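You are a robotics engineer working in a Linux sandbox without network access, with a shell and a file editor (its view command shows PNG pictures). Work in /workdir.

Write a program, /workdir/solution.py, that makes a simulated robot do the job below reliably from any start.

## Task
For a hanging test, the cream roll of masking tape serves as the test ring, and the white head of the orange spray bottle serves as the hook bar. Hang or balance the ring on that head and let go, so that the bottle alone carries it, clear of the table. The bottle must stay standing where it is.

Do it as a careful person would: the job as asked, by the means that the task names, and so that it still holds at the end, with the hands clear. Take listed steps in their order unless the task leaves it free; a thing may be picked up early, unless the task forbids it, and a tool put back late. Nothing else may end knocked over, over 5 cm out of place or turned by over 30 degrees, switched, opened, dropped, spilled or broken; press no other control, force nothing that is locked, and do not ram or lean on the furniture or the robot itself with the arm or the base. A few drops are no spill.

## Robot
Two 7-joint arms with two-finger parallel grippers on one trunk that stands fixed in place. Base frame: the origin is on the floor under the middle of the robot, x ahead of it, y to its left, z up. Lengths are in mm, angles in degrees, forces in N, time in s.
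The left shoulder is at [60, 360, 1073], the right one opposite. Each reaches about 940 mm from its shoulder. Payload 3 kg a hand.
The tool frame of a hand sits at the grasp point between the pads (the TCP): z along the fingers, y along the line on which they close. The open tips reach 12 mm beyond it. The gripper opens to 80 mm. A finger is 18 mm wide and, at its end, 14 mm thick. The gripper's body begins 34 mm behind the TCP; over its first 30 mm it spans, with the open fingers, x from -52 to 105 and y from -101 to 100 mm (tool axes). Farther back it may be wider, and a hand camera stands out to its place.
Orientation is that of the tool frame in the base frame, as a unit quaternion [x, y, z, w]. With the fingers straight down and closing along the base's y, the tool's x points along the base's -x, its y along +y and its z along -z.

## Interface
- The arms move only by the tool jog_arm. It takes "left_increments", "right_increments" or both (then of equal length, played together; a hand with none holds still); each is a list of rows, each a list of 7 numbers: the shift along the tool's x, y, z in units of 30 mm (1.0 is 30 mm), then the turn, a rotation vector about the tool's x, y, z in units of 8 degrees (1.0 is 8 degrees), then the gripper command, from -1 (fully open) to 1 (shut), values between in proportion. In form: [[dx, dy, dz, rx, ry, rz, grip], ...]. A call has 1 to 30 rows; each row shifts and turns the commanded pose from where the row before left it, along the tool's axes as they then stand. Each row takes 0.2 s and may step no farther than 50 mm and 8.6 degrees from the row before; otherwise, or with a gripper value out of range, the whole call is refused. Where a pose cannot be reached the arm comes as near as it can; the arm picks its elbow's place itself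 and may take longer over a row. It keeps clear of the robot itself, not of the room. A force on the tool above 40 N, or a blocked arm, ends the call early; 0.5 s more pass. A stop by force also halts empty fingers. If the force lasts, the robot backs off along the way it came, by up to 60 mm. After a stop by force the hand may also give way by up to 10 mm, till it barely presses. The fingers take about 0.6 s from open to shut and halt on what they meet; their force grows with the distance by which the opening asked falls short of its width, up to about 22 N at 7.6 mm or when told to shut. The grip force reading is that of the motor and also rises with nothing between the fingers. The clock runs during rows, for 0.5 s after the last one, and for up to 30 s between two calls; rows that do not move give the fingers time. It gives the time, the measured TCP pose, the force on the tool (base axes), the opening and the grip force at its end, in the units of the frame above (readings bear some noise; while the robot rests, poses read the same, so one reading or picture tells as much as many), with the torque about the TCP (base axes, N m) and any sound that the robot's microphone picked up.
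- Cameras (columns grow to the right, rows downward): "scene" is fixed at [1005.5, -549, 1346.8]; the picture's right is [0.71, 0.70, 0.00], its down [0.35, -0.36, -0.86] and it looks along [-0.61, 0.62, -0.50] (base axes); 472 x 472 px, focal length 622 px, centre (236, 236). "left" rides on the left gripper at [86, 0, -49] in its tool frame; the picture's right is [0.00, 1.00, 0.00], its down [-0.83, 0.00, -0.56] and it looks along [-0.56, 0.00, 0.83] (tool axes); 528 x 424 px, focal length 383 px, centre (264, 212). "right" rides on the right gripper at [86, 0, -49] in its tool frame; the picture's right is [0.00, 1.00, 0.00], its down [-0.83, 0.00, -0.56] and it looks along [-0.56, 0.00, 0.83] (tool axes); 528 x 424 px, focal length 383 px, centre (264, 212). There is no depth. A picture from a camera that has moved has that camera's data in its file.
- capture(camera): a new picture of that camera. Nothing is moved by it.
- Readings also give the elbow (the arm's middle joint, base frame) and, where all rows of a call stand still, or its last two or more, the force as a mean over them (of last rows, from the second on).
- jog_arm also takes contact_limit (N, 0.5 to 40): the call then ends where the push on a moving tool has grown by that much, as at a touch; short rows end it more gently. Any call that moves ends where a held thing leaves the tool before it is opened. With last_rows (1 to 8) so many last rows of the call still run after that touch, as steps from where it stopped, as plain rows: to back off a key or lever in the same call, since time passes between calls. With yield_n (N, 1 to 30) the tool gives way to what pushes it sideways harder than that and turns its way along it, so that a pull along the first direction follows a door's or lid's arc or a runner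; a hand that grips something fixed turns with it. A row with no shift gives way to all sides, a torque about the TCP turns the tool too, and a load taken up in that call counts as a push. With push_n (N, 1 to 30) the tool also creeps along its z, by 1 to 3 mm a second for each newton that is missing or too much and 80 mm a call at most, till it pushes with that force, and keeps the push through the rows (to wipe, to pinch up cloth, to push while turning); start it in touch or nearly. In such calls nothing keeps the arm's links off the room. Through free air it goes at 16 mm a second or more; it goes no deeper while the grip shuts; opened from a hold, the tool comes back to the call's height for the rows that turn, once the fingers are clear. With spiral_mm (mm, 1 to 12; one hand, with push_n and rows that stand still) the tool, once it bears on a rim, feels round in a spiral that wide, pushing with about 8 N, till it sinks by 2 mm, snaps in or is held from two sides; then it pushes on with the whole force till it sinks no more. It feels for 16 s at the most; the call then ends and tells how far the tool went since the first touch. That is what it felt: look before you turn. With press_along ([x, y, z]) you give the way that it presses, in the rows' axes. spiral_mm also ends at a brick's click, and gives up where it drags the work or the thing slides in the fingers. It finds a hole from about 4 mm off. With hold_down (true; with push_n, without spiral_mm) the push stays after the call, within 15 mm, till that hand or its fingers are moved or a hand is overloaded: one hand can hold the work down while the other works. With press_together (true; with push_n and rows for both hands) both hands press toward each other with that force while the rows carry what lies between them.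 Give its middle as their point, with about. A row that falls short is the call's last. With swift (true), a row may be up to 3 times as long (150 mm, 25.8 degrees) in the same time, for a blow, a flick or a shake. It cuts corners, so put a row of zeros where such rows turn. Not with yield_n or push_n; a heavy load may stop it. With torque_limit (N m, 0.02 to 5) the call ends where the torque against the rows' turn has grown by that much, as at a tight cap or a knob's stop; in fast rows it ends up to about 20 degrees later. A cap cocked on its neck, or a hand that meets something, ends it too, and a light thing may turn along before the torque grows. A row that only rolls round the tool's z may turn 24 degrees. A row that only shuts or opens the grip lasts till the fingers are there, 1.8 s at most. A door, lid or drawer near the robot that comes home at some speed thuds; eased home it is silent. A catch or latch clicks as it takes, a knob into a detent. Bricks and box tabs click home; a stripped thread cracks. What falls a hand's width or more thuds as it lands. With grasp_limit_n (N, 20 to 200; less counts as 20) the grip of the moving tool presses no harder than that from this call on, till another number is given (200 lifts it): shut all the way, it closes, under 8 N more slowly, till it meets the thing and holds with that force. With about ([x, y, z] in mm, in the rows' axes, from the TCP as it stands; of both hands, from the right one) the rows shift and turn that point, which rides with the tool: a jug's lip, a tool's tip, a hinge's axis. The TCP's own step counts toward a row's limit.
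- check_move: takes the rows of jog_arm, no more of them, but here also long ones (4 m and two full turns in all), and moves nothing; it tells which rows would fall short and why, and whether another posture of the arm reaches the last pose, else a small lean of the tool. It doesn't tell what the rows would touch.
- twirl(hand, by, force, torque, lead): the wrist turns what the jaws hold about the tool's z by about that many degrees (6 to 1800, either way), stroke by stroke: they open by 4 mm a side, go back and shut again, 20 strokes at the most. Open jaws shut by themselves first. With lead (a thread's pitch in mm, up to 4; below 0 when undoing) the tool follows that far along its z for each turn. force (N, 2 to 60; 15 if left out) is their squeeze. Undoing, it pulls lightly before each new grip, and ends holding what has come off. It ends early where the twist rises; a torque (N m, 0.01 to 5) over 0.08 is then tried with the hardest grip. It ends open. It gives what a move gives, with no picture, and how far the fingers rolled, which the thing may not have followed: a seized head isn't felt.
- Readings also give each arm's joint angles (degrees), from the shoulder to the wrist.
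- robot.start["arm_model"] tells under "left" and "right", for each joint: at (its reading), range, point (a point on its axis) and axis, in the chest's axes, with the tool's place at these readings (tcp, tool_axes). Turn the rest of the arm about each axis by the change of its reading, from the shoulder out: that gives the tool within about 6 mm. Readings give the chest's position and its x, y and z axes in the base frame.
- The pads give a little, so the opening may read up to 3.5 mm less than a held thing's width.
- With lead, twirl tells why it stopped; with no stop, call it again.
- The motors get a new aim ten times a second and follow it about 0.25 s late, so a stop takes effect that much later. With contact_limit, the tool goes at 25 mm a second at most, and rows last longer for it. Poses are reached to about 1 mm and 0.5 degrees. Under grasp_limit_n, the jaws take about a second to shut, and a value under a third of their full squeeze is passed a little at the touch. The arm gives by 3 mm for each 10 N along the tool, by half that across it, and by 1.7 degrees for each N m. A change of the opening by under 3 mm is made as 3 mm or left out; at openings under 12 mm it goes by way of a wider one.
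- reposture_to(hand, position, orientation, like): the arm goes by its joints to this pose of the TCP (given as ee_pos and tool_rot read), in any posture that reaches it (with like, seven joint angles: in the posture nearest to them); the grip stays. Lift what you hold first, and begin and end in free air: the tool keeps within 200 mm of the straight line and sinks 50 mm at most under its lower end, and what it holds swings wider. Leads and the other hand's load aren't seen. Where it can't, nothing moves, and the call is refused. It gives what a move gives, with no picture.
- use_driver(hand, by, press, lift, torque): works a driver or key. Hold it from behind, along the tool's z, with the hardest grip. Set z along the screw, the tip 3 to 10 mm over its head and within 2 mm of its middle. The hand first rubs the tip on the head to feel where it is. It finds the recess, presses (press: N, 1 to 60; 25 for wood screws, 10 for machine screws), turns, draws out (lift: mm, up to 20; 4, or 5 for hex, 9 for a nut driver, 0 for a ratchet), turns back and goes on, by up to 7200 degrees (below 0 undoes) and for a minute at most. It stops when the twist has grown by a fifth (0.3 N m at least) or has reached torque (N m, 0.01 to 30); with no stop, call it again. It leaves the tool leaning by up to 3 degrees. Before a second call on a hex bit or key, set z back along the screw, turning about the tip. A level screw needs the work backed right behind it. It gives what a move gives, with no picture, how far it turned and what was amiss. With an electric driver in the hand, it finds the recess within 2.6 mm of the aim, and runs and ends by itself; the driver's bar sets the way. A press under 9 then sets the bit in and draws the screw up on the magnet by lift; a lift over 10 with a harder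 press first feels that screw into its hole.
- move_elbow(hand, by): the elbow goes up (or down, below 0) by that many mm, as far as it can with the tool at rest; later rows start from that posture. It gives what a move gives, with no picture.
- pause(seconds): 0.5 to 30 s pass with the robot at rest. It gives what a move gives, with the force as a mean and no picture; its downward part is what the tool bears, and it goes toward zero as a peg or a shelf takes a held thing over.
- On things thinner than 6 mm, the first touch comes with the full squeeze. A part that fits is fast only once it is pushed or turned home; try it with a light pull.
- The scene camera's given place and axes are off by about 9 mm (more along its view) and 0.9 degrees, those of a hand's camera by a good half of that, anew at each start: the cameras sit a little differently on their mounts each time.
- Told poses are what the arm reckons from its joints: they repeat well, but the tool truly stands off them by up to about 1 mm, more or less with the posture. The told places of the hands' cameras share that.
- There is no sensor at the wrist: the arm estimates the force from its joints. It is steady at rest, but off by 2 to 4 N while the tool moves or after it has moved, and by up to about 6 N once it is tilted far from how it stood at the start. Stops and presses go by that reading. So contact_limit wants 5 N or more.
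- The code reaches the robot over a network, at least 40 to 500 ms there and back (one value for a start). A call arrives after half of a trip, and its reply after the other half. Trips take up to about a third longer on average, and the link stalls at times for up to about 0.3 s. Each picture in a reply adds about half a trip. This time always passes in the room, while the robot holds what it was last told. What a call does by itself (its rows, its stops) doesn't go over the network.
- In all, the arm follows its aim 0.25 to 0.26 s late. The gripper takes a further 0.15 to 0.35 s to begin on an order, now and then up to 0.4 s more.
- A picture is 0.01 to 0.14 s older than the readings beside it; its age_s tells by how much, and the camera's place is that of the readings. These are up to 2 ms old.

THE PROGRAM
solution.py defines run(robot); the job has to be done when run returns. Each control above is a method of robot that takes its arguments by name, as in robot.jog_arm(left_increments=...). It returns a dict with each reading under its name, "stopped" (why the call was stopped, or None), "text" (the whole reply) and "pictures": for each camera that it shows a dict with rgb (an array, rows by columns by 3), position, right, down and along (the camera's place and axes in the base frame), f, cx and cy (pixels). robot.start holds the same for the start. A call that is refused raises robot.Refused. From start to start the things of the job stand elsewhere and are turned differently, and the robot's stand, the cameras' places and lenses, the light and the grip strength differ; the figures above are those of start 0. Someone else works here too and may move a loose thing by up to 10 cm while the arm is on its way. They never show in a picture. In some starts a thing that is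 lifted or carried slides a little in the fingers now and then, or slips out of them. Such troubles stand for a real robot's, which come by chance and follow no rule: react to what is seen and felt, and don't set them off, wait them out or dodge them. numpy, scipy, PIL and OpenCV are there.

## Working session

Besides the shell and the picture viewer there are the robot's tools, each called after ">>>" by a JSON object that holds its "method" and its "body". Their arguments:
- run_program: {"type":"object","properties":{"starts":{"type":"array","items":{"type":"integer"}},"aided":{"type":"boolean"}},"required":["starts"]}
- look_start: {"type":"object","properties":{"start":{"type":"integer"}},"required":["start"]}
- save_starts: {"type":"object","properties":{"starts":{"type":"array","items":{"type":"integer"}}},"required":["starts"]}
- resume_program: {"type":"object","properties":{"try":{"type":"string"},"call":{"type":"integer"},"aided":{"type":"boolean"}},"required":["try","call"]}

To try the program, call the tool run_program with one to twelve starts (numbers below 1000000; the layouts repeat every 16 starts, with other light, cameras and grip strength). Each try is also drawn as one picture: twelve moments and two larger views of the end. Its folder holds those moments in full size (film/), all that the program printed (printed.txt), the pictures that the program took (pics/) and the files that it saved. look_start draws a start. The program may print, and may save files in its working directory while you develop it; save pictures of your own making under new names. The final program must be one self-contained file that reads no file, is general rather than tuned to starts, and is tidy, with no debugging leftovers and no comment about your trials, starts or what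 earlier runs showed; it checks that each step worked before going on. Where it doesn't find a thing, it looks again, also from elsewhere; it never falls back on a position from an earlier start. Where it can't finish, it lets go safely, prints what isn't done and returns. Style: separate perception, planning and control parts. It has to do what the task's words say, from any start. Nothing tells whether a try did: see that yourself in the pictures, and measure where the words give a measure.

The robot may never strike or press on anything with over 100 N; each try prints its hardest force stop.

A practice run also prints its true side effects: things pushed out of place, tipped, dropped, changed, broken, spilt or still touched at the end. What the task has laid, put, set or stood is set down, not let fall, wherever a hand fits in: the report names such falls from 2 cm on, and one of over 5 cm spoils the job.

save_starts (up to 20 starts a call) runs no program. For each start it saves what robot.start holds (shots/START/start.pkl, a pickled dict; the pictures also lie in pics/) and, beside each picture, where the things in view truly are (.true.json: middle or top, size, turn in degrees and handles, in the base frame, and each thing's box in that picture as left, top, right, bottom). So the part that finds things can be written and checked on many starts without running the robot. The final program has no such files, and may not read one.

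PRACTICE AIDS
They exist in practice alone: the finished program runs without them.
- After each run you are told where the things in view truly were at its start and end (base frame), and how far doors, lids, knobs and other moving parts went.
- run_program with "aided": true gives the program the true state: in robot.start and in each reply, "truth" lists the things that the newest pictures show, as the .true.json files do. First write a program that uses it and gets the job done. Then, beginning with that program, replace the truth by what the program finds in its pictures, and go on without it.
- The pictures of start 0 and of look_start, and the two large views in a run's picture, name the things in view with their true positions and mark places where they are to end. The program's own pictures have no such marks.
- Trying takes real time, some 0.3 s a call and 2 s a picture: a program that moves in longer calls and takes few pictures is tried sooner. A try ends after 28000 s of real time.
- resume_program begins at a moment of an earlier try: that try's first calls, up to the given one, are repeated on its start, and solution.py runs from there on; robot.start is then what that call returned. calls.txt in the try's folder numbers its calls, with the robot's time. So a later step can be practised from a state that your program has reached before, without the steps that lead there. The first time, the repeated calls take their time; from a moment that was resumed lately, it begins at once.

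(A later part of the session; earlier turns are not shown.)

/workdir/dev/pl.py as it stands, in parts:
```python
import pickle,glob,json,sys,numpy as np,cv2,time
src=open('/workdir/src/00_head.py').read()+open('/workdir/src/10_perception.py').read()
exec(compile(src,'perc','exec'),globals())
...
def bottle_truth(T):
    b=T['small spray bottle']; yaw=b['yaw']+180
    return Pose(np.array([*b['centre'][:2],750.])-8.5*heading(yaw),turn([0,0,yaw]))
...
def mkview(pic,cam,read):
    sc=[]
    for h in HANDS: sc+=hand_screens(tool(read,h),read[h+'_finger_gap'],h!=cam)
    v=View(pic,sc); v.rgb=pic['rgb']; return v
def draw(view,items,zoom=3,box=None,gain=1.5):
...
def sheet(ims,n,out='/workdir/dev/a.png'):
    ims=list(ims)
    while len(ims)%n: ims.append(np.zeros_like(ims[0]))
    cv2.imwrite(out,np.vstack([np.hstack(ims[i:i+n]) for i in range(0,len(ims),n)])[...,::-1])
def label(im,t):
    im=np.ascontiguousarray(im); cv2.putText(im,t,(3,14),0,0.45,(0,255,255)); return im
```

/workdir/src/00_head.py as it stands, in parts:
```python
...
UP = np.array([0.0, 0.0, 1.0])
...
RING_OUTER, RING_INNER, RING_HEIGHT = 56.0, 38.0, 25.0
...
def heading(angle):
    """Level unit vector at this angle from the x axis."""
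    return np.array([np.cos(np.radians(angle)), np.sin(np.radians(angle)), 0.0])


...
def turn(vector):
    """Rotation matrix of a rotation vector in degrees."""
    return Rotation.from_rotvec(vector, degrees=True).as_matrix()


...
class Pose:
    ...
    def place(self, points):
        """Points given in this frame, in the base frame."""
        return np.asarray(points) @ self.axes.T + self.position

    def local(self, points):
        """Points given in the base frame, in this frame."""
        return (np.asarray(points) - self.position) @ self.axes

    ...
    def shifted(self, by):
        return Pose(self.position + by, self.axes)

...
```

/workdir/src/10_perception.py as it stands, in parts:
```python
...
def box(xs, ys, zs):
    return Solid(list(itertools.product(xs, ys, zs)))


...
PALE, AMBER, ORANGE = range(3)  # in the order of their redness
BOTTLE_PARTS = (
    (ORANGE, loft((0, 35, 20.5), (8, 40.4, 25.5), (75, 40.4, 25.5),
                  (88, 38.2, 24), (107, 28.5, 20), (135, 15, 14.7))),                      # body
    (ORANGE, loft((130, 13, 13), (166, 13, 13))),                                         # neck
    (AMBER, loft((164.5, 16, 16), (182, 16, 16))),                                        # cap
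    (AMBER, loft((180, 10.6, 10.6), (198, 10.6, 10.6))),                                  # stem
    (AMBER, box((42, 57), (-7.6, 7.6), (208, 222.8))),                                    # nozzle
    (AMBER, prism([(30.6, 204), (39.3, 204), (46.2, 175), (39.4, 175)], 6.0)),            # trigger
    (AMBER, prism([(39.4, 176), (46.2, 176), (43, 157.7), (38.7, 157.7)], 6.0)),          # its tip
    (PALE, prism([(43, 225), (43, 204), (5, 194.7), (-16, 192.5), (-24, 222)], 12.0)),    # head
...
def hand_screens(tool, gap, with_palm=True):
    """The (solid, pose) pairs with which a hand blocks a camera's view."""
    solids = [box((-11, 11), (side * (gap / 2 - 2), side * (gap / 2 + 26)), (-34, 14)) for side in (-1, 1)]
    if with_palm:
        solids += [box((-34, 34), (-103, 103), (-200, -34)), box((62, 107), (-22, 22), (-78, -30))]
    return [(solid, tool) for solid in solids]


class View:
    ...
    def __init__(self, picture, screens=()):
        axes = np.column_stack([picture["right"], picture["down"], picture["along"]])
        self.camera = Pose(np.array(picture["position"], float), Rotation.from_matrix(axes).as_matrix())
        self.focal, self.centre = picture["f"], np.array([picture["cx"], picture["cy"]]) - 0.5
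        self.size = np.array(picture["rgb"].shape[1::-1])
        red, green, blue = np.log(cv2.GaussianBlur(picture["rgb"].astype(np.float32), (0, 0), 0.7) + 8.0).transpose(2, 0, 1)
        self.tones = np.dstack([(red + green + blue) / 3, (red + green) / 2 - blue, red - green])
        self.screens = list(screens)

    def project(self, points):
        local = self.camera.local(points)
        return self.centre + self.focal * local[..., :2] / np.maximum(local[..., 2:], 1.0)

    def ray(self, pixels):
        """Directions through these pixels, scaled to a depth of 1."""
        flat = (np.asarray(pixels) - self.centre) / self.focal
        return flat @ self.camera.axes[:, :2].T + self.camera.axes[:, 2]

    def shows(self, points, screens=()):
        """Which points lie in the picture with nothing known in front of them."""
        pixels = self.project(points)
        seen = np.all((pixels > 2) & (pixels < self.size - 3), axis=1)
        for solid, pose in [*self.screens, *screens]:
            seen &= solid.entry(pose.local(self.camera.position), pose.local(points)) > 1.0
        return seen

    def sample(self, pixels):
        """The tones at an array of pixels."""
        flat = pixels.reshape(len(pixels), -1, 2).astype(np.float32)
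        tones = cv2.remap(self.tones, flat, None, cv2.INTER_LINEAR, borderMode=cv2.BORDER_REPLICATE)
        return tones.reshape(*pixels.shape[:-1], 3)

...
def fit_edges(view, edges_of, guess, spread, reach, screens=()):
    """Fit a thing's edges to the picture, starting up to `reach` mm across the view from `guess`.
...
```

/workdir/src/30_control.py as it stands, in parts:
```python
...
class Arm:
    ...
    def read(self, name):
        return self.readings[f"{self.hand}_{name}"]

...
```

View /workdir/dev/a.png

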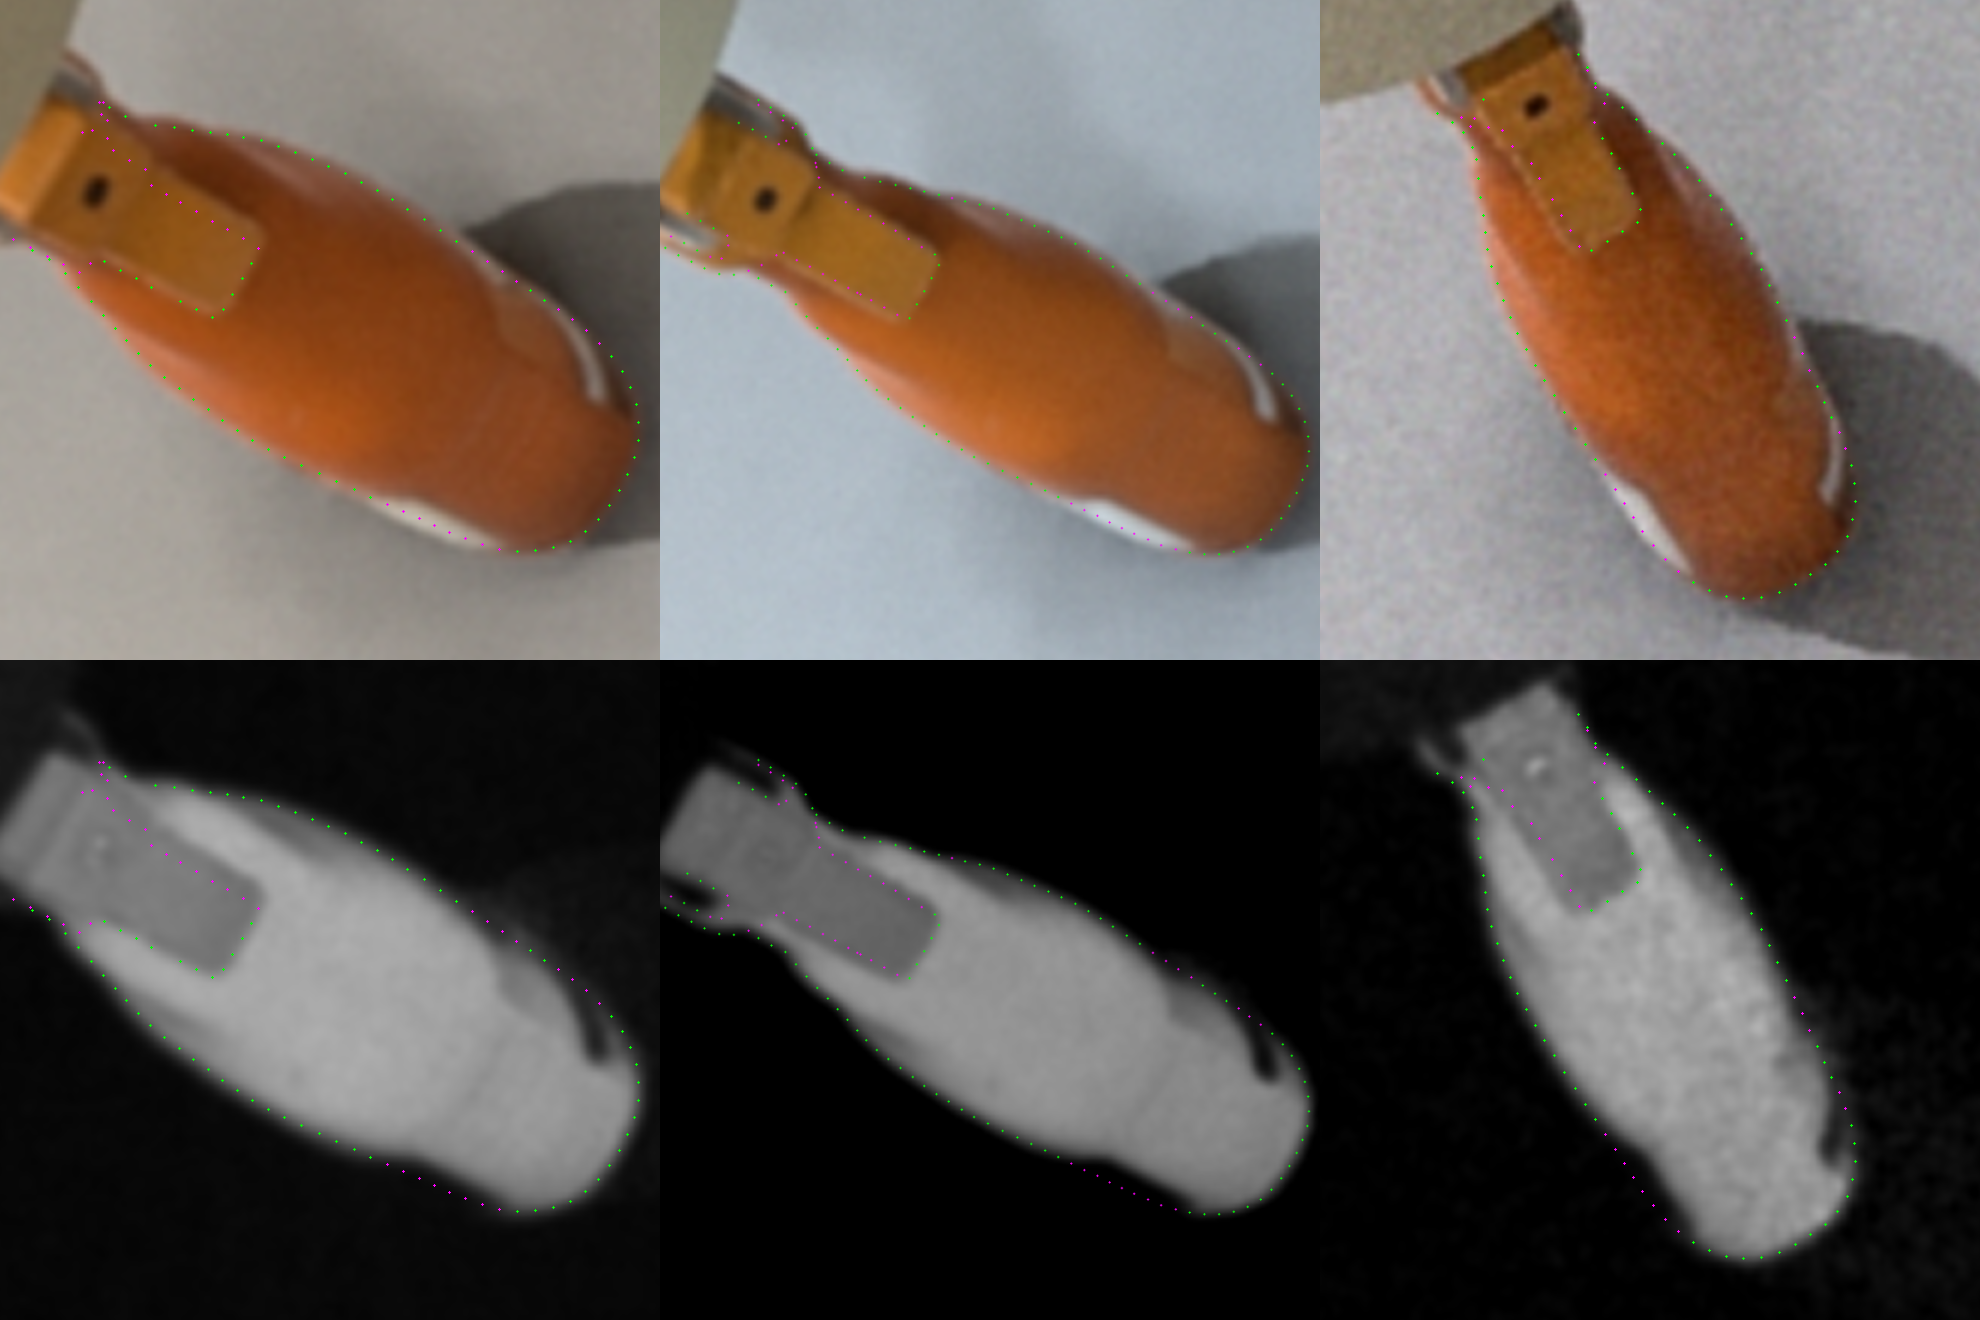

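```bash
cd /workdir && python3 - <<'EOF'
s=open('src/10_perception.py').read()
s=s.replace("(39.4, 175)], 6.0))","(39.4, 175)], 6.8))").replace("(38.7, 157.7)], 6.0))","(38.7, 157.7)], 6.8))")
s=s.replace('''        self.screens = list(screens)

''','''        self.screens = list(screens)

    @cached_property
    def grey(self):
        """The tones of the table: of the brighter half of the picture it is the least coloured part."""
        bright = self.tones[self.tones[..., 0] > np.median(self.tones[..., 0])]
        return np.median(bright[bright[:, 1] < np.percentile(bright[:, 1], 30)], axis=0)

''')
s+='''

def orange_blobs(view):
    """The picture's orange mask, and (centre, area) of its two largest patches."""
    _, yellowness, redness = np.moveaxis(view.tones - view.grey, 2, 0)
    mask = ((redness > 0.38) & (yellowness > 0.7 * redness)).astype(np.uint8)
    _, _, stats, centres = cv2.connectedComponentsWithStats(mask)
    areas = stats[1:, cv2.CC_STAT_AREA]
    return mask, [(centres[1 + index], areas[index]) for index in np.argsort(-areas)[:2] if areas[index] > 300]


def bottle_guesses(view):
    """Upright poses whose outline covers a patch of orange best, the better ones first."""
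    mask, blobs = orange_blobs(view)
    margin = 400
    gains = np.pad(np.where(mask, 1.0, -0.6).astype(np.float32), margin)[::2, ::2]
    guesses = []
    for (centre, area), yaw in itertools.product(blobs, range(0, 360, 15)):
        matches = []
        for depth in view.focal * np.sqrt(6500.0 / area) * np.geomspace(0.55, 1.3, 14):
            pose = Pose(view.camera.position + depth * view.ray(centre) - 80.0 * UP, turn(yaw * UP))
            outlines = [(view.project(pose.place(part.corners)) + margin) / 2
                        for colour, part in BOTTLE_PARTS if colour != PALE]
            low, high = np.vstack(outlines).min(axis=0).astype(int), np.vstack(outlines).max(axis=0).astype(int) + 2
            slack = int(0.25 * np.max(high - low))
            if np.any(low < slack) or np.any(high + slack > gains.shape[::-1]):
                continue
            stamp = np.zeros((high - low)[::-1], np.float32)
            for outline in outlines:
                cv2.fillConvexPoly(stamp, cv2.convexHull((16 * (outline - low)).astype(np.int32)), 1.0, shift=4)
            patch = gains[low[1] - slack:high[1] + slack, low[0] - slack:high[0] + slack]
            _, score, _, corner = cv2.minMaxLoc(cv2.matchTemplate(patch, stamp, cv2.TM_CCORR))
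            shift = view.ray(centre + 2.0 * (np.array(corner) - slack)) - view.ray(centre)
            matches.append((score, pose.shifted(depth * shift)))
        guesses += sorted(matches, key=lambda match: -match[0])[:1]
    return [pose for _, pose in sorted(guesses, key=lambda guess: -guess[0])]


def find_bottle(view):
    """The best fit of a standing bottle in the picture, or None."""
    fits = [fit_edges(view, bottle_edges, guess, (60, 60, 60, 0.6, 0.6, 20), 8.0) for guess in bottle_guesses(view)[:6]]
    return max((fit for fit in fits if fit.support > 0.6 and len(fit.found) > 30),
               key=lambda fit: len(fit.found) - fit.missed, default=None)


def shows_head(fit):
    """Whether a fit of the bottle rests on its head too, which tells its two ends apart."""
    return np.sum((fit.found[:, 0] > 28.0) & (fit.found[:, 2] > 150.0)) >= 8


def bottle_screens(bottle):
    return [(part, bottle) for _, part in BOTTLE_PARTS]


def is_ring(fit):
    return fit.support > 0.55 and len(fit.found) > 50


def find_ring(view, bottle):
    """The best fit of the roll lying flat on the table that the bottle stands on, or None."""
    cell = 4.0
    ticks = np.arange(-900.0, 900.0, cell)
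    plane = bottle.position + np.dstack([*np.meshgrid(ticks, ticks), np.full((len(ticks),) * 2, RING_HEIGHT)])
    pixels = view.project(plane)
    brightness, yellowness, _ = np.moveaxis(view.sample(pixels) - view.grey, 2, 0)
    cream = (yellowness > 0.09) & (yellowness < 0.42) & (brightness > -0.7) & np.all((pixels > 0) & (pixels < view.size), axis=2)
    radius = cell * np.hypot(*np.mgrid[-21:22, -21:22])
    face, hole, around = (radius > 41) & (radius < 55), radius < 32, (radius > 64) & (radius < 84)
    scores = cv2.filter2D(cream.astype(np.float32), -1, face / face.sum() - 0.5 * hole / hole.sum() - around / around.sum())
    peaks = (scores > 0.2) & (scores == cv2.dilate(scores, np.ones((15, 15))))
    fits = [fit_edges(view, ring_edges, Pose(top - RING_HEIGHT / 2 * UP), (30, 30, 8, 1.5, 1.5, 1), 12.0, bottle_screens(bottle))
            for top in plane[peaks][np.argsort(-scores[peaks])[:4]]]
    return max(filter(is_ring, fits), key=lambda fit: len(fit.found), default=None)


def is_bare_table(views, spot, ring, bottle):
    """Whether the pictures show free table all round `spot`; the roll itself may lie there."""
    points = np.array([spot + radius * heading(angle) - RING_HEIGHT / 2 * UP
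                       for radius in (25.0, 50.0, 80.0) for angle in range(0, 360, 15)])
    bare = np.linalg.norm((points - ring)[:, :2], axis=1) < RING_OUTER + 35.0
    for view in views:
        brightness, yellowness, _ = (view.sample(view.project(points)[:, None])[:, 0] - view.grey).T
        bare |= view.shows(points, bottle_screens(bottle)) & (np.abs(yellowness) < 0.12) & (brightness > -0.75)
    return bare.mean() > 0.97
'''
open('src/10_perception.py','w').write(s)
EOF
cat > dev/t5.py <<'EOF'
exec(open('/workdir/dev/pl.py').read())
for s in map(int,sys.argv[1:]):
    d=pickle.load(open(f'shots/{s}/start.pkl','rb')); T={}
    for c in ('scene','left','right'): T.update({t['name']:t for t in json.load(open(f'shots/{s}/pics/000_{c}.true.json'))['things']})
    B=bottle_truth(T); R=np.array(T['masking tape']['centre']); out=f'{s:2d}'
    for c in ('scene','left','right'):
        v=mkview(d['pictures'][c],c,d); t=time.time(); f=find_bottle(v); t1=time.time()-t
        out+=f'\n   {c:5s} B '+('-'*48 if f is None else f'{str(f.pose.position-B.position):20s} yaw{(f.pose.yaw-B.yaw+180)%360-180:6.1f} s{f.support:.2f} n{len(f.found):3d} {int(shows_head(f))}')+f' {t1:.1f}s'
        t=time.time(); r=find_ring(v,B.shifted(np.array([3,4,8.]))); t1=time.time()-t
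        out+=' R '+('-' if r is None else f'{str(r.pose.position-R):20s} s{r.support:.2f} n{len(r.found)}')+f' {t1:.1f}s'
    print(out,flush=True)
EOF
python3 dev/t5.py 0 1 2 3 4 5 6 7 8 9 10 11 12 13 14 15
```

```text
 0
   scene B [ -4.4 -11.5   4.1]  yaw   0.6 s0.92 n174 1 0.8s R [ -8.1 -11.4   3.3]  s1.00 n239 0.1s
   left  B [-5.3  8.   6.8]     yaw-176.3 s1.00 n 31 0 0.6s R [-0.6  1.1  2. ]     s1.00 n246 0.1s
   right B [-1.2  4.6  4.5]     yaw  -0.3 s0.95 n209 1 0.8s R [0.3 5.1 8.1]        s0.99 n239 0.1s
 1
   scene B [ -5.1   4.6 -20.4]  yaw   1.2 s0.93 n113 1 0.6s R [ -3.1   3.7 -14.1]  s1.00 n240 0.1s
   left  B [ 3.5  4.7 -0.3]     yaw  -1.9 s0.97 n 78 1 0.8s R [3.2 4.  2.1]        s1.00 n232 0.1s
   right B [ 4.4  1.3 -3.9]     yaw   1.9 s0.94 n112 0 0.7s R [4.1 1.2 1.1]        s0.97 n220 0.1s
 2
   scene B [13.  -7.  -6.4]     yaw   2.3 s0.91 n111 1 0.4s R [ 9.9 -8.8 -2.2]     s0.98 n233 0.1s
   left  B [ 0.7 -9.  -5.2]     yaw  -4.8 s1.00 n 38 0 0.6s R [-0.9 -5.8  0.4]     s0.99 n230 0.1s
   right B [14.8 -3.1 -3.5]     yaw  -1.2 s0.90 n159 1 0.8s R [16.1 -3.2 -0.1]     s0.97 n190 0.1s
 3
   scene B ------------------------------------------------ 0.4s R [-4.3 -2.5  5.4]     s0.88 n141 0.1s
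   left  B [  6.  -10.  -10.6]  yaw 175.2 s1.00 n 42 0 0.7s R [ 0.2 -3.6 -2.4]     s0.94 n217 0.1s
   right B [  1.9   0.4 -11.5]  yaw  -0.8 s0.92 n167 1 0.6s R [ 4.6  0.2 -9.2]     s1.00 n226 0.1s
 4
   scene B ------------------------------------------------ 0.3s R [23.9  7.2  3.6]     s0.97 n217 0.1s
   left  B [ 1.9 -3.1 -5.2]     yaw  -0.5 s0.96 n 86 1 0.7s R [ 1.6 -3.7 -3.3]     s0.99 n230 0.1s
   right B [-5.  -7.6 -4.9]     yaw  -0.2 s0.92 n140 0 0.9s R - 0.1s
 5
   scene B [19.6  5.8 -7.6]     yaw   0.2 s0.85 n 85 1 0.4s R [20.9  9.   0.4]     s0.99 n222 0.1s
   left  B ------------------------------------------------ 0.3s R [ 4.4  2.5 -8.6]     s0.98 n245 0.1s
   right B ------------------------------------------------ 0.8s R [ 5.  -6.1 -3.5]     s1.00 n151 0.1s
 6
   scene B [-12.2  -8.   -7.2]  yaw   2.5 s0.92 n105 1 0.4s R [-6.7 -6.   2. ]     s0.99 n226 0.1s
   left  B ------------------------------------------------ 0.4s R [ 5.1 -8.3  8.7]     s1.00 n254 0.1s
   right B [-1.2 -1.5 -5.6]     yaw  -0.0 s0.93 n139 0 0.9s R - 0.1s
 7
   scene B [-13.4   6.   -2.5]  yaw  -1.2 s0.85 n 72 1 0.4s R [-12.6   3.9   1.4]  s1.00 n233 0.1s
   left  B [-7.1 13.2  0.5]     yaw   0.6 s0.94 n131 1 0.8s R [-6.1 10.1  2.5]     s1.00 n234 0.1s
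   right B [-12.6  -1.6   6.1]  yaw  -0.6 s0.93 n174 1 0.8s R - 0.1s
 8
   scene B [ -5.1  11.7 -18.5]  yaw  -0.5 s0.78 n 65 1 0.4s R [-4.1 14.1 -8. ]     s0.97 n226 0.1s
   left  B [ 9.7  4.5 -7.6]     yaw  -1.7 s0.96 n121 1 0.8s R [ 6.8  4.9 -1.6]     s1.00 n232 0.1s
   right B [-2.   2.7  0.9]     yaw  -0.6 s0.96 n181 1 0.7s R [2.  2.4 4.1]        s1.00 n194 0.1s
 9
   scene B [ -5.2 -11.9   2.7]  yaw  -0.5 s0.88 n 72 1 0.4s R [ -3.9 -10.2  10.2]  s1.00 n225 0.1s
   left  B [ 15.2  -8.4 -20.3]  yaw  -3.5 s1.00 n 47 0 0.7s R [10.  -2.6 -5.9]     s1.00 n237 0.1s
   right B ------------------------------------------------ 1.0s R [2.2 0.5 6.9]        s1.00 n100 0.1s
10
   scene B [11.8 -8.8 -5.1]     yaw   1.3 s0.97 n131 1 0.5s R [ 8.  -9.9 -2.8]     s1.00 n231 0.1s
   left  B ------------------------------------------------ 0.6s R [ 0.7 -8.1 -1.2]     s1.00 n236 0.1s
   right B [-6.5 -4.4  2.3]     yaw   0.1 s0.97 n201 1 0.8s R [-6.7 -6.7  5.6]     s1.00 n105 0.1s
11
   scene B [-8.6  5.6 11.9]     yaw   0.5 s0.92 n117 1 0.4s R [-12.1   8.3  13.6]  s1.00 n221 0.1s
   left  B [ 6.2  8.  -2.7]     yaw  -1.4 s0.98 n124 1 0.7s R [5.3 8.  2.9]        s1.00 n224 0.1s
   right B [10.5 10.9 -6.9]     yaw   0.6 s0.95 n105 1 0.7s R [7.5 9.7 0.1]        s0.98 n187 0.1s
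12
   scene B [-4.5 -3.2 -7.3]     yaw  -0.5 s0.86 n 83 1 0.4s R [-5.2 -1.6 -1.4]     s0.97 n231 0.1s
   left  B ------------------------------------------------ 0.6s R [ 4.8 -7.   2.8]     s0.99 n238 0.1s
   right B [ 0.1 -6.   3.2]     yaw   0.1 s0.96 n188 1 0.7s R [ 1.4 -6.1  4.7]     s1.00 n236 0.1s
13
   scene B [-14.4 -38.3 -51.9]  yaw   2.6 s0.68 n 58 1 0.4s R [-2.7  1.3  3.2]     s1.00 n239 0.1s
   left  B ------------------------------------------------ 0.4s R [-0.6  1.6 -1.7]     s1.00 n241 0.1s
   right B ------------------------------------------------ 0.7s R [ 4.6 -0.6  8.8]     s0.94 n142 0.1s
14
   scene B ------------------------------------------------ 0.3s R [-1.1  1.  -8.7]     s0.97 n162 0.1s
   left  B [-0.3 -2.1 -3.1]     yaw 178.5 s0.98 n 63 0 0.9s R [-3.3  0.5  1.7]     s0.99 n225 0.1s
   right B [ 3.9 -9.6 -0.8]     yaw  -1.5 s0.93 n125 1 0.6s R [  5.9 -10.    3.1]  s1.00 n221 0.1s
15
   scene B [-1.7  4.5  7.6]     yaw   1.9 s0.86 n116 1 0.6s R [-2.7  3.9 12.1]     s1.00 n241 0.1s
   left  B [  92.4  -77.4 -137.1] yaw-118.9 s0.68 n 36 0 0.7s R [0.6 3.1 3.8]        s0.97 n230 0.1s
   right B [-4.5 -4.4 -1.2]     yaw  -0.4 s0.91 n179 1 0.9s R - 0.1s
```

```bash
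cd /workdir && cat > dev/t6.py <<'EOF'
exec(open('/workdir/dev/pl.py').read())
ims=[]
for s,c in [(3,'scene'),(4,'scene'),(5,'right'),(9,'right'),(13,'scene'),(13,'right'),(14,'scene'),(12,'left')]:
    d=pickle.load(open(f'shots/{s}/start.pkl','rb')); v=mkview(d['pictures'][c],c,d)
    m,b=orange_blobs(v); G=bottle_guesses(v)
    im=draw(v,[(bottle_edges,G[0],())] if G else [],1)
    cs,_=cv2.findContours(m,cv2.RETR_LIST,cv2.CHAIN_APPROX_NONE); cv2.drawContours(im,cs,-1,(0,0,255),1)
    for sol,P in v.screens:
        if np.all(v.camera.local(P.place(sol.corners))[:,2]>5): cv2.polylines(im,[cv2.convexHull(v.project(P.place(sol.corners)).astype(np.int32))],True,(255,255,0))
    ims.append(label(cv2.resize(im,(500,450)),f'{s} {c} {[int(a) for _,a in b]}'))
sheet(ims,4)
EOF
python3 dev/t6.py
```

```text
(no output)
```

View /workdir/dev/a.png

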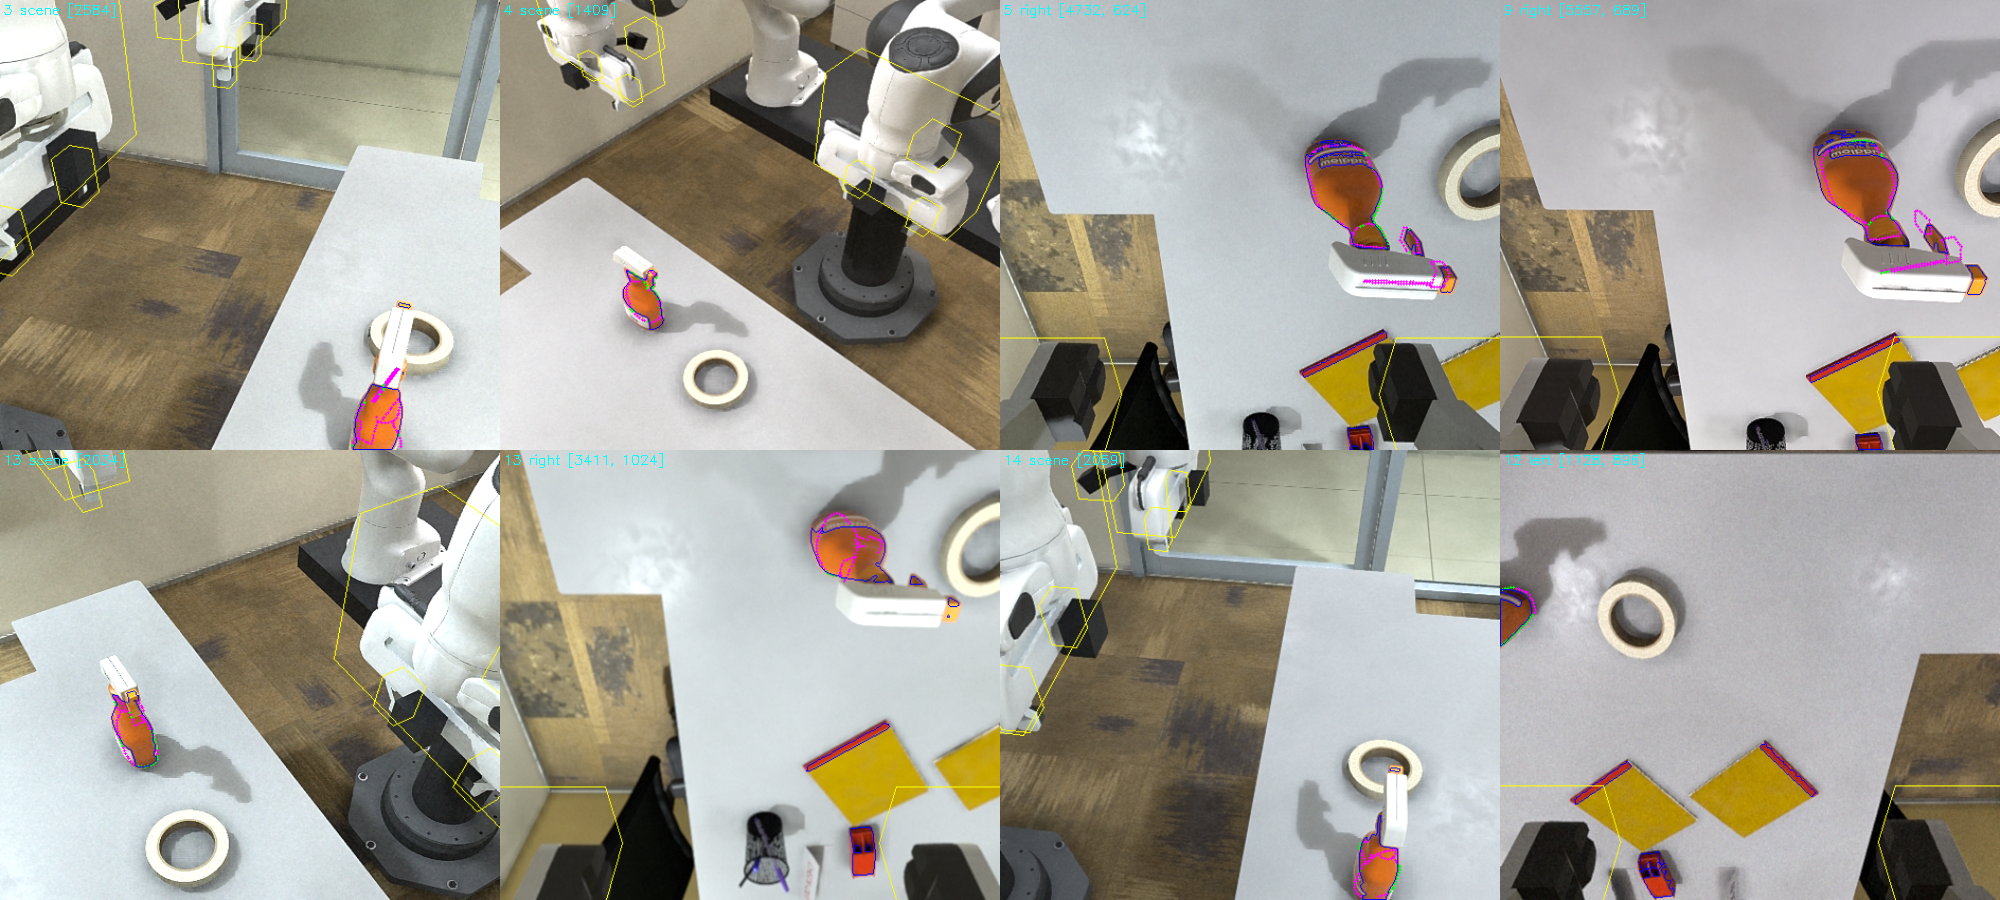

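```bash
cd /workdir && python3 - <<'EOF'
s=open('src/10_perception.py').read()
a=s.index('def orange_blobs'); b=s.index('def find_bottle')
s=s[:a]+'''def orange_patches(view):
    """The picture's orange mask, and (centre, area) of its largest patches."""
    _, yellowness, redness = np.moveaxis(view.tones - view.grey, 2, 0)
    orange = ((redness > 0.3) & (yellowness > 0.7 * redness)).astype(np.uint8)
    count, labels, stats, centres = cv2.connectedComponentsWithStats(cv2.morphologyEx(orange, cv2.MORPH_CLOSE, np.ones((7, 7))))
    areas, vivid = stats[:, cv2.CC_STAT_AREA], np.bincount(labels[(redness > 0.5) & (orange > 0)], minlength=count)
    largest = [index for index in np.argsort(-vivid)[:2] if index and vivid[index] > max(250, vivid.max() / 3)]
    return labels > 0, [(centres[index], areas[index]) for index in largest]


def orange_stamp(view, pose):
    """The bottle's orange parts drawn at half size, and the pixel where the drawing begins."""
    parts = sorted(BOTTLE_PARTS, key=lambda part: -np.linalg.norm(pose.place(part[1].corners.mean(axis=0)) - view.camera.position))
    outlines = [view.project(pose.place(part.corners)) / 2 for _, part in parts]
    low, high = np.floor(np.vstack(outlines).min(axis=0)), np.ceil(np.vstack(outlines).max(axis=0))
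    stamp = np.zeros(np.minimum(high - low + 1, view.size).astype(int)[::-1], np.float32)
    for (colour, _), outline in zip(parts, outlines):
        cv2.fillConvexPoly(stamp, cv2.convexHull((16 * (outline - low)).astype(np.int32)), float(colour != PALE), shift=4)
    return stamp, low


def bottle_guesses(view):
    """For each heading, the upright pose that covers a patch of orange best; the better ones first."""
    mask, patches = orange_patches(view)
    gains = np.where(mask, 1.0, -0.5).astype(np.float32)[::2, ::2]
    guesses = []
    for (centre, area), yaw in itertools.product(patches, range(0, 360, 15)):
        matches = []
        for depth in view.focal * np.sqrt(6500.0 / area) * np.geomspace(0.45, 1.3, 18):
            pose = Pose(view.camera.position + depth * view.ray(centre) - 80.0 * UP, turn(yaw * UP))
            stamp, corner = orange_stamp(view, pose)
            slack = max(stamp.shape) // 4
            cutout = cv2.warpAffine(gains, np.c_[np.eye(2), slack - corner], (stamp.shape[1] + 2 * slack, stamp.shape[0] + 2 * slack))
            _, score, _, place = cv2.minMaxLoc(cv2.matchTemplate(cutout, stamp, cv2.TM_CCORR))
            matches.append((score, pose.shifted(depth * (view.ray(centre + 2.0 * (np.array(place) - slack)) - view.ray(centre)))))
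        guesses.append(max(matches, key=lambda match: match[0]))
    return [pose for _, pose in sorted(guesses, key=lambda guess: -guess[0])]


'''+s[b:]
s=s.replace("bottle_guesses(view)[:6]","bottle_guesses(view)[:8]")
s=s.replace("box((62, 107), (-22, 22), (-78, -30))","box((62, 107), (-22, 22), (-70, -20))")
open('src/10_perception.py','w').write(s)
EOF
sed -i 's/orange_blobs/orange_patches/; s/cv2.findContours(m,/cv2.findContours(m.astype(np.uint8),/' dev/t6.py; python3 dev/t6.py; (python3 dev/t5.py 0 1 2 3 4 5 6 7 > /tmp/a.txt & OMP_NUM_THREADS=1 python3 dev/t5.py 8 9 10 11 12 13 14 15 > /tmp/b.txt; wait; cat /tmp/a.txt /tmp/b.txt | cut -c1-66)
```

```text
 0
   scene B [ -4.  -12.1   4.8]  yaw   0.7 s0.92 n173 1 1.8s R [ -8
   left  B [-7.1 13.5 15.1]     yaw  10.5 s1.00 n 32 0 1.9s R [-0.
   right B [-1.4  4.6  4.6]     yaw  -0.3 s0.95 n211 1 1.5s R [0.3
 1
   scene B [ -5.1   4.6 -20.5]  yaw   1.2 s0.93 n113 1 0.9s R [ -3
   left  B [ 3.6  4.7 -0.4]     yaw  -2.0 s0.98 n 79 1 1.7s R [3.2
   right B [ 4.2  1.3 -3.7]     yaw   1.4 s0.94 n113 0 2.6s R [4.1
 2
   scene B [13.1 -6.9 -6.3]     yaw   2.1 s0.91 n111 1 1.1s R [ 9.
   left  B [-2.3 -6.1 -1.3]     yaw  -4.1 s1.00 n 39 0 1.4s R [-0.
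   right B [14.7 -3.1 -3.3]     yaw  -1.2 s0.90 n159 1 1.3s R [16.
 3
   scene B [-4.3  1.3  0.6]     yaw   0.1 s0.94 n146 1 0.8s R [-4.
   left  B [ 4.  -8.3 -8.2]     yaw 175.3 s1.00 n 42 0 1.1s R [ 0.
   right B [  1.7   0.4 -11.3]  yaw  -0.5 s0.93 n168 1 1.3s R [ 4.
 4
   scene B [30.3 12.6  6.9]     yaw  -0.6 s0.85 n 64 1 0.6s R [23.
   left  B [ 2.2 -3.3 -5.8]     yaw  -0.8 s0.96 n 86 1 1.5s R [ 1.
   right B [-5.  -7.5 -4.9]     yaw  -0.0 s0.93 n142 0 1.9s R - 0.
 5
   scene B [20.5  7.3 -6. ]     yaw  -0.0 s0.85 n 85 1 0.7s R [20.
   left  B ------------------------------------------------ 0.5s R
   right B [ 3.4 -5.2 -7.5]     yaw  -0.3 s0.96 n214 1 1.3s R [ 5.
 6
   scene B [-11.2  -7.4  -6.1]  yaw   2.3 s0.93 n105 1 0.8s R [-6.
   left  B ------------------------------------------------ 1.0s R
   right B [-1.2 -1.5 -5.6]     yaw  -0.3 s0.93 n139 0 1.7s R - 0.
 7
   scene B [-12.9   7.6  -0.3]  yaw  -1.4 s0.85 n 72 1 1.0s R [-12
   left  B [-7.1 13.2  0.3]     yaw   0.5 s0.94 n132 1 2.1s R [-6.
   right B [-12.5  -1.6   6.1]  yaw  -0.6 s0.93 n174 1 1.5s R - 0.
 8
   scene B [ -5.1  12.4 -17.6]  yaw  -0.5 s0.82 n 67 1 0.7s R [-4.
   left  B [ 9.9  4.4 -7.8]     yaw  -1.8 s0.96 n121 1 2.1s R [ 6.
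   right B [-1.9  2.7  0.7]     yaw  -0.7 s0.96 n182 1 1.5s R [2. 
 9
   scene B [-3.2 -7.6  8.8]     yaw  -1.1 s0.88 n 73 1 0.9s R [ -3
   left  B [ 14.   -7.2 -18.4]  yaw 176.4 s1.00 n 47 0 1.6s R [10.
   right B [1.8 1.3 0.8]        yaw   0.2 s0.97 n234 1 1.9s R [2.2
10
   scene B [11.4 -8.8 -5.5]     yaw   1.7 s0.98 n133 1 0.9s R [ 8.
   left  B [-1.  -6.9 -2.7]     yaw  -3.4 s1.00 n 38 0 1.4s R [ 0.
   right B [-6.6 -4.5  2.2]     yaw   0.1 s0.97 n202 1 1.3s R [-6.
11
   scene B [-8.6  5.5 11.9]     yaw   0.5 s0.92 n118 1 1.1s R [-12
   left  B [ 6.   8.2 -2.4]     yaw  -1.3 s0.98 n125 1 2.4s R [5.3
   right B [10.6 11.  -7.1]     yaw   0.6 s0.95 n105 1 1.6s R [7.5
12
   scene B [-4.2 -2.5 -6.5]     yaw  -0.6 s0.86 n 83 1 0.8s R [-5.
   left  B ------------------------------------------------ 1.3s R
   right B [-0.  -6.   3.4]     yaw   0.1 s0.96 n188 1 1.2s R [ 1.
13
   scene B [-3.6  6.9  5.2]     yaw  -1.2 s0.82 n 79 1 0.7s R [-2.
   left  B ------------------------------------------------ 0.8s R
   right B [ 2.4 -0.4  8.1]     yaw   0.1 s0.87 n169 1 1.5s R [ 4.
14
   scene B [ -0.2   4.4 -14.5]  yaw  -1.4 s0.86 n 74 1 0.7s R [-1.
   left  B [-0.3 -2.  -3. ]     yaw 178.2 s0.98 n 63 0 1.8s R [-3.
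   right B [ 3.9 -9.6 -0.8]     yaw  -1.6 s0.93 n125 1 1.0s R [  5
15
   scene B [-2.2  4.2  7. ]     yaw   2.1 s0.87 n117 1 0.9s R [-2.
   left  B [ 4.1 -1.8 -7.8]     yaw 176.3 s1.00 n 49 0 1.0s R [0.6
   right B [-4.4 -4.3 -1.3]     yaw  -0.4 s0.92 n182 1 1.7s R - 0.
```

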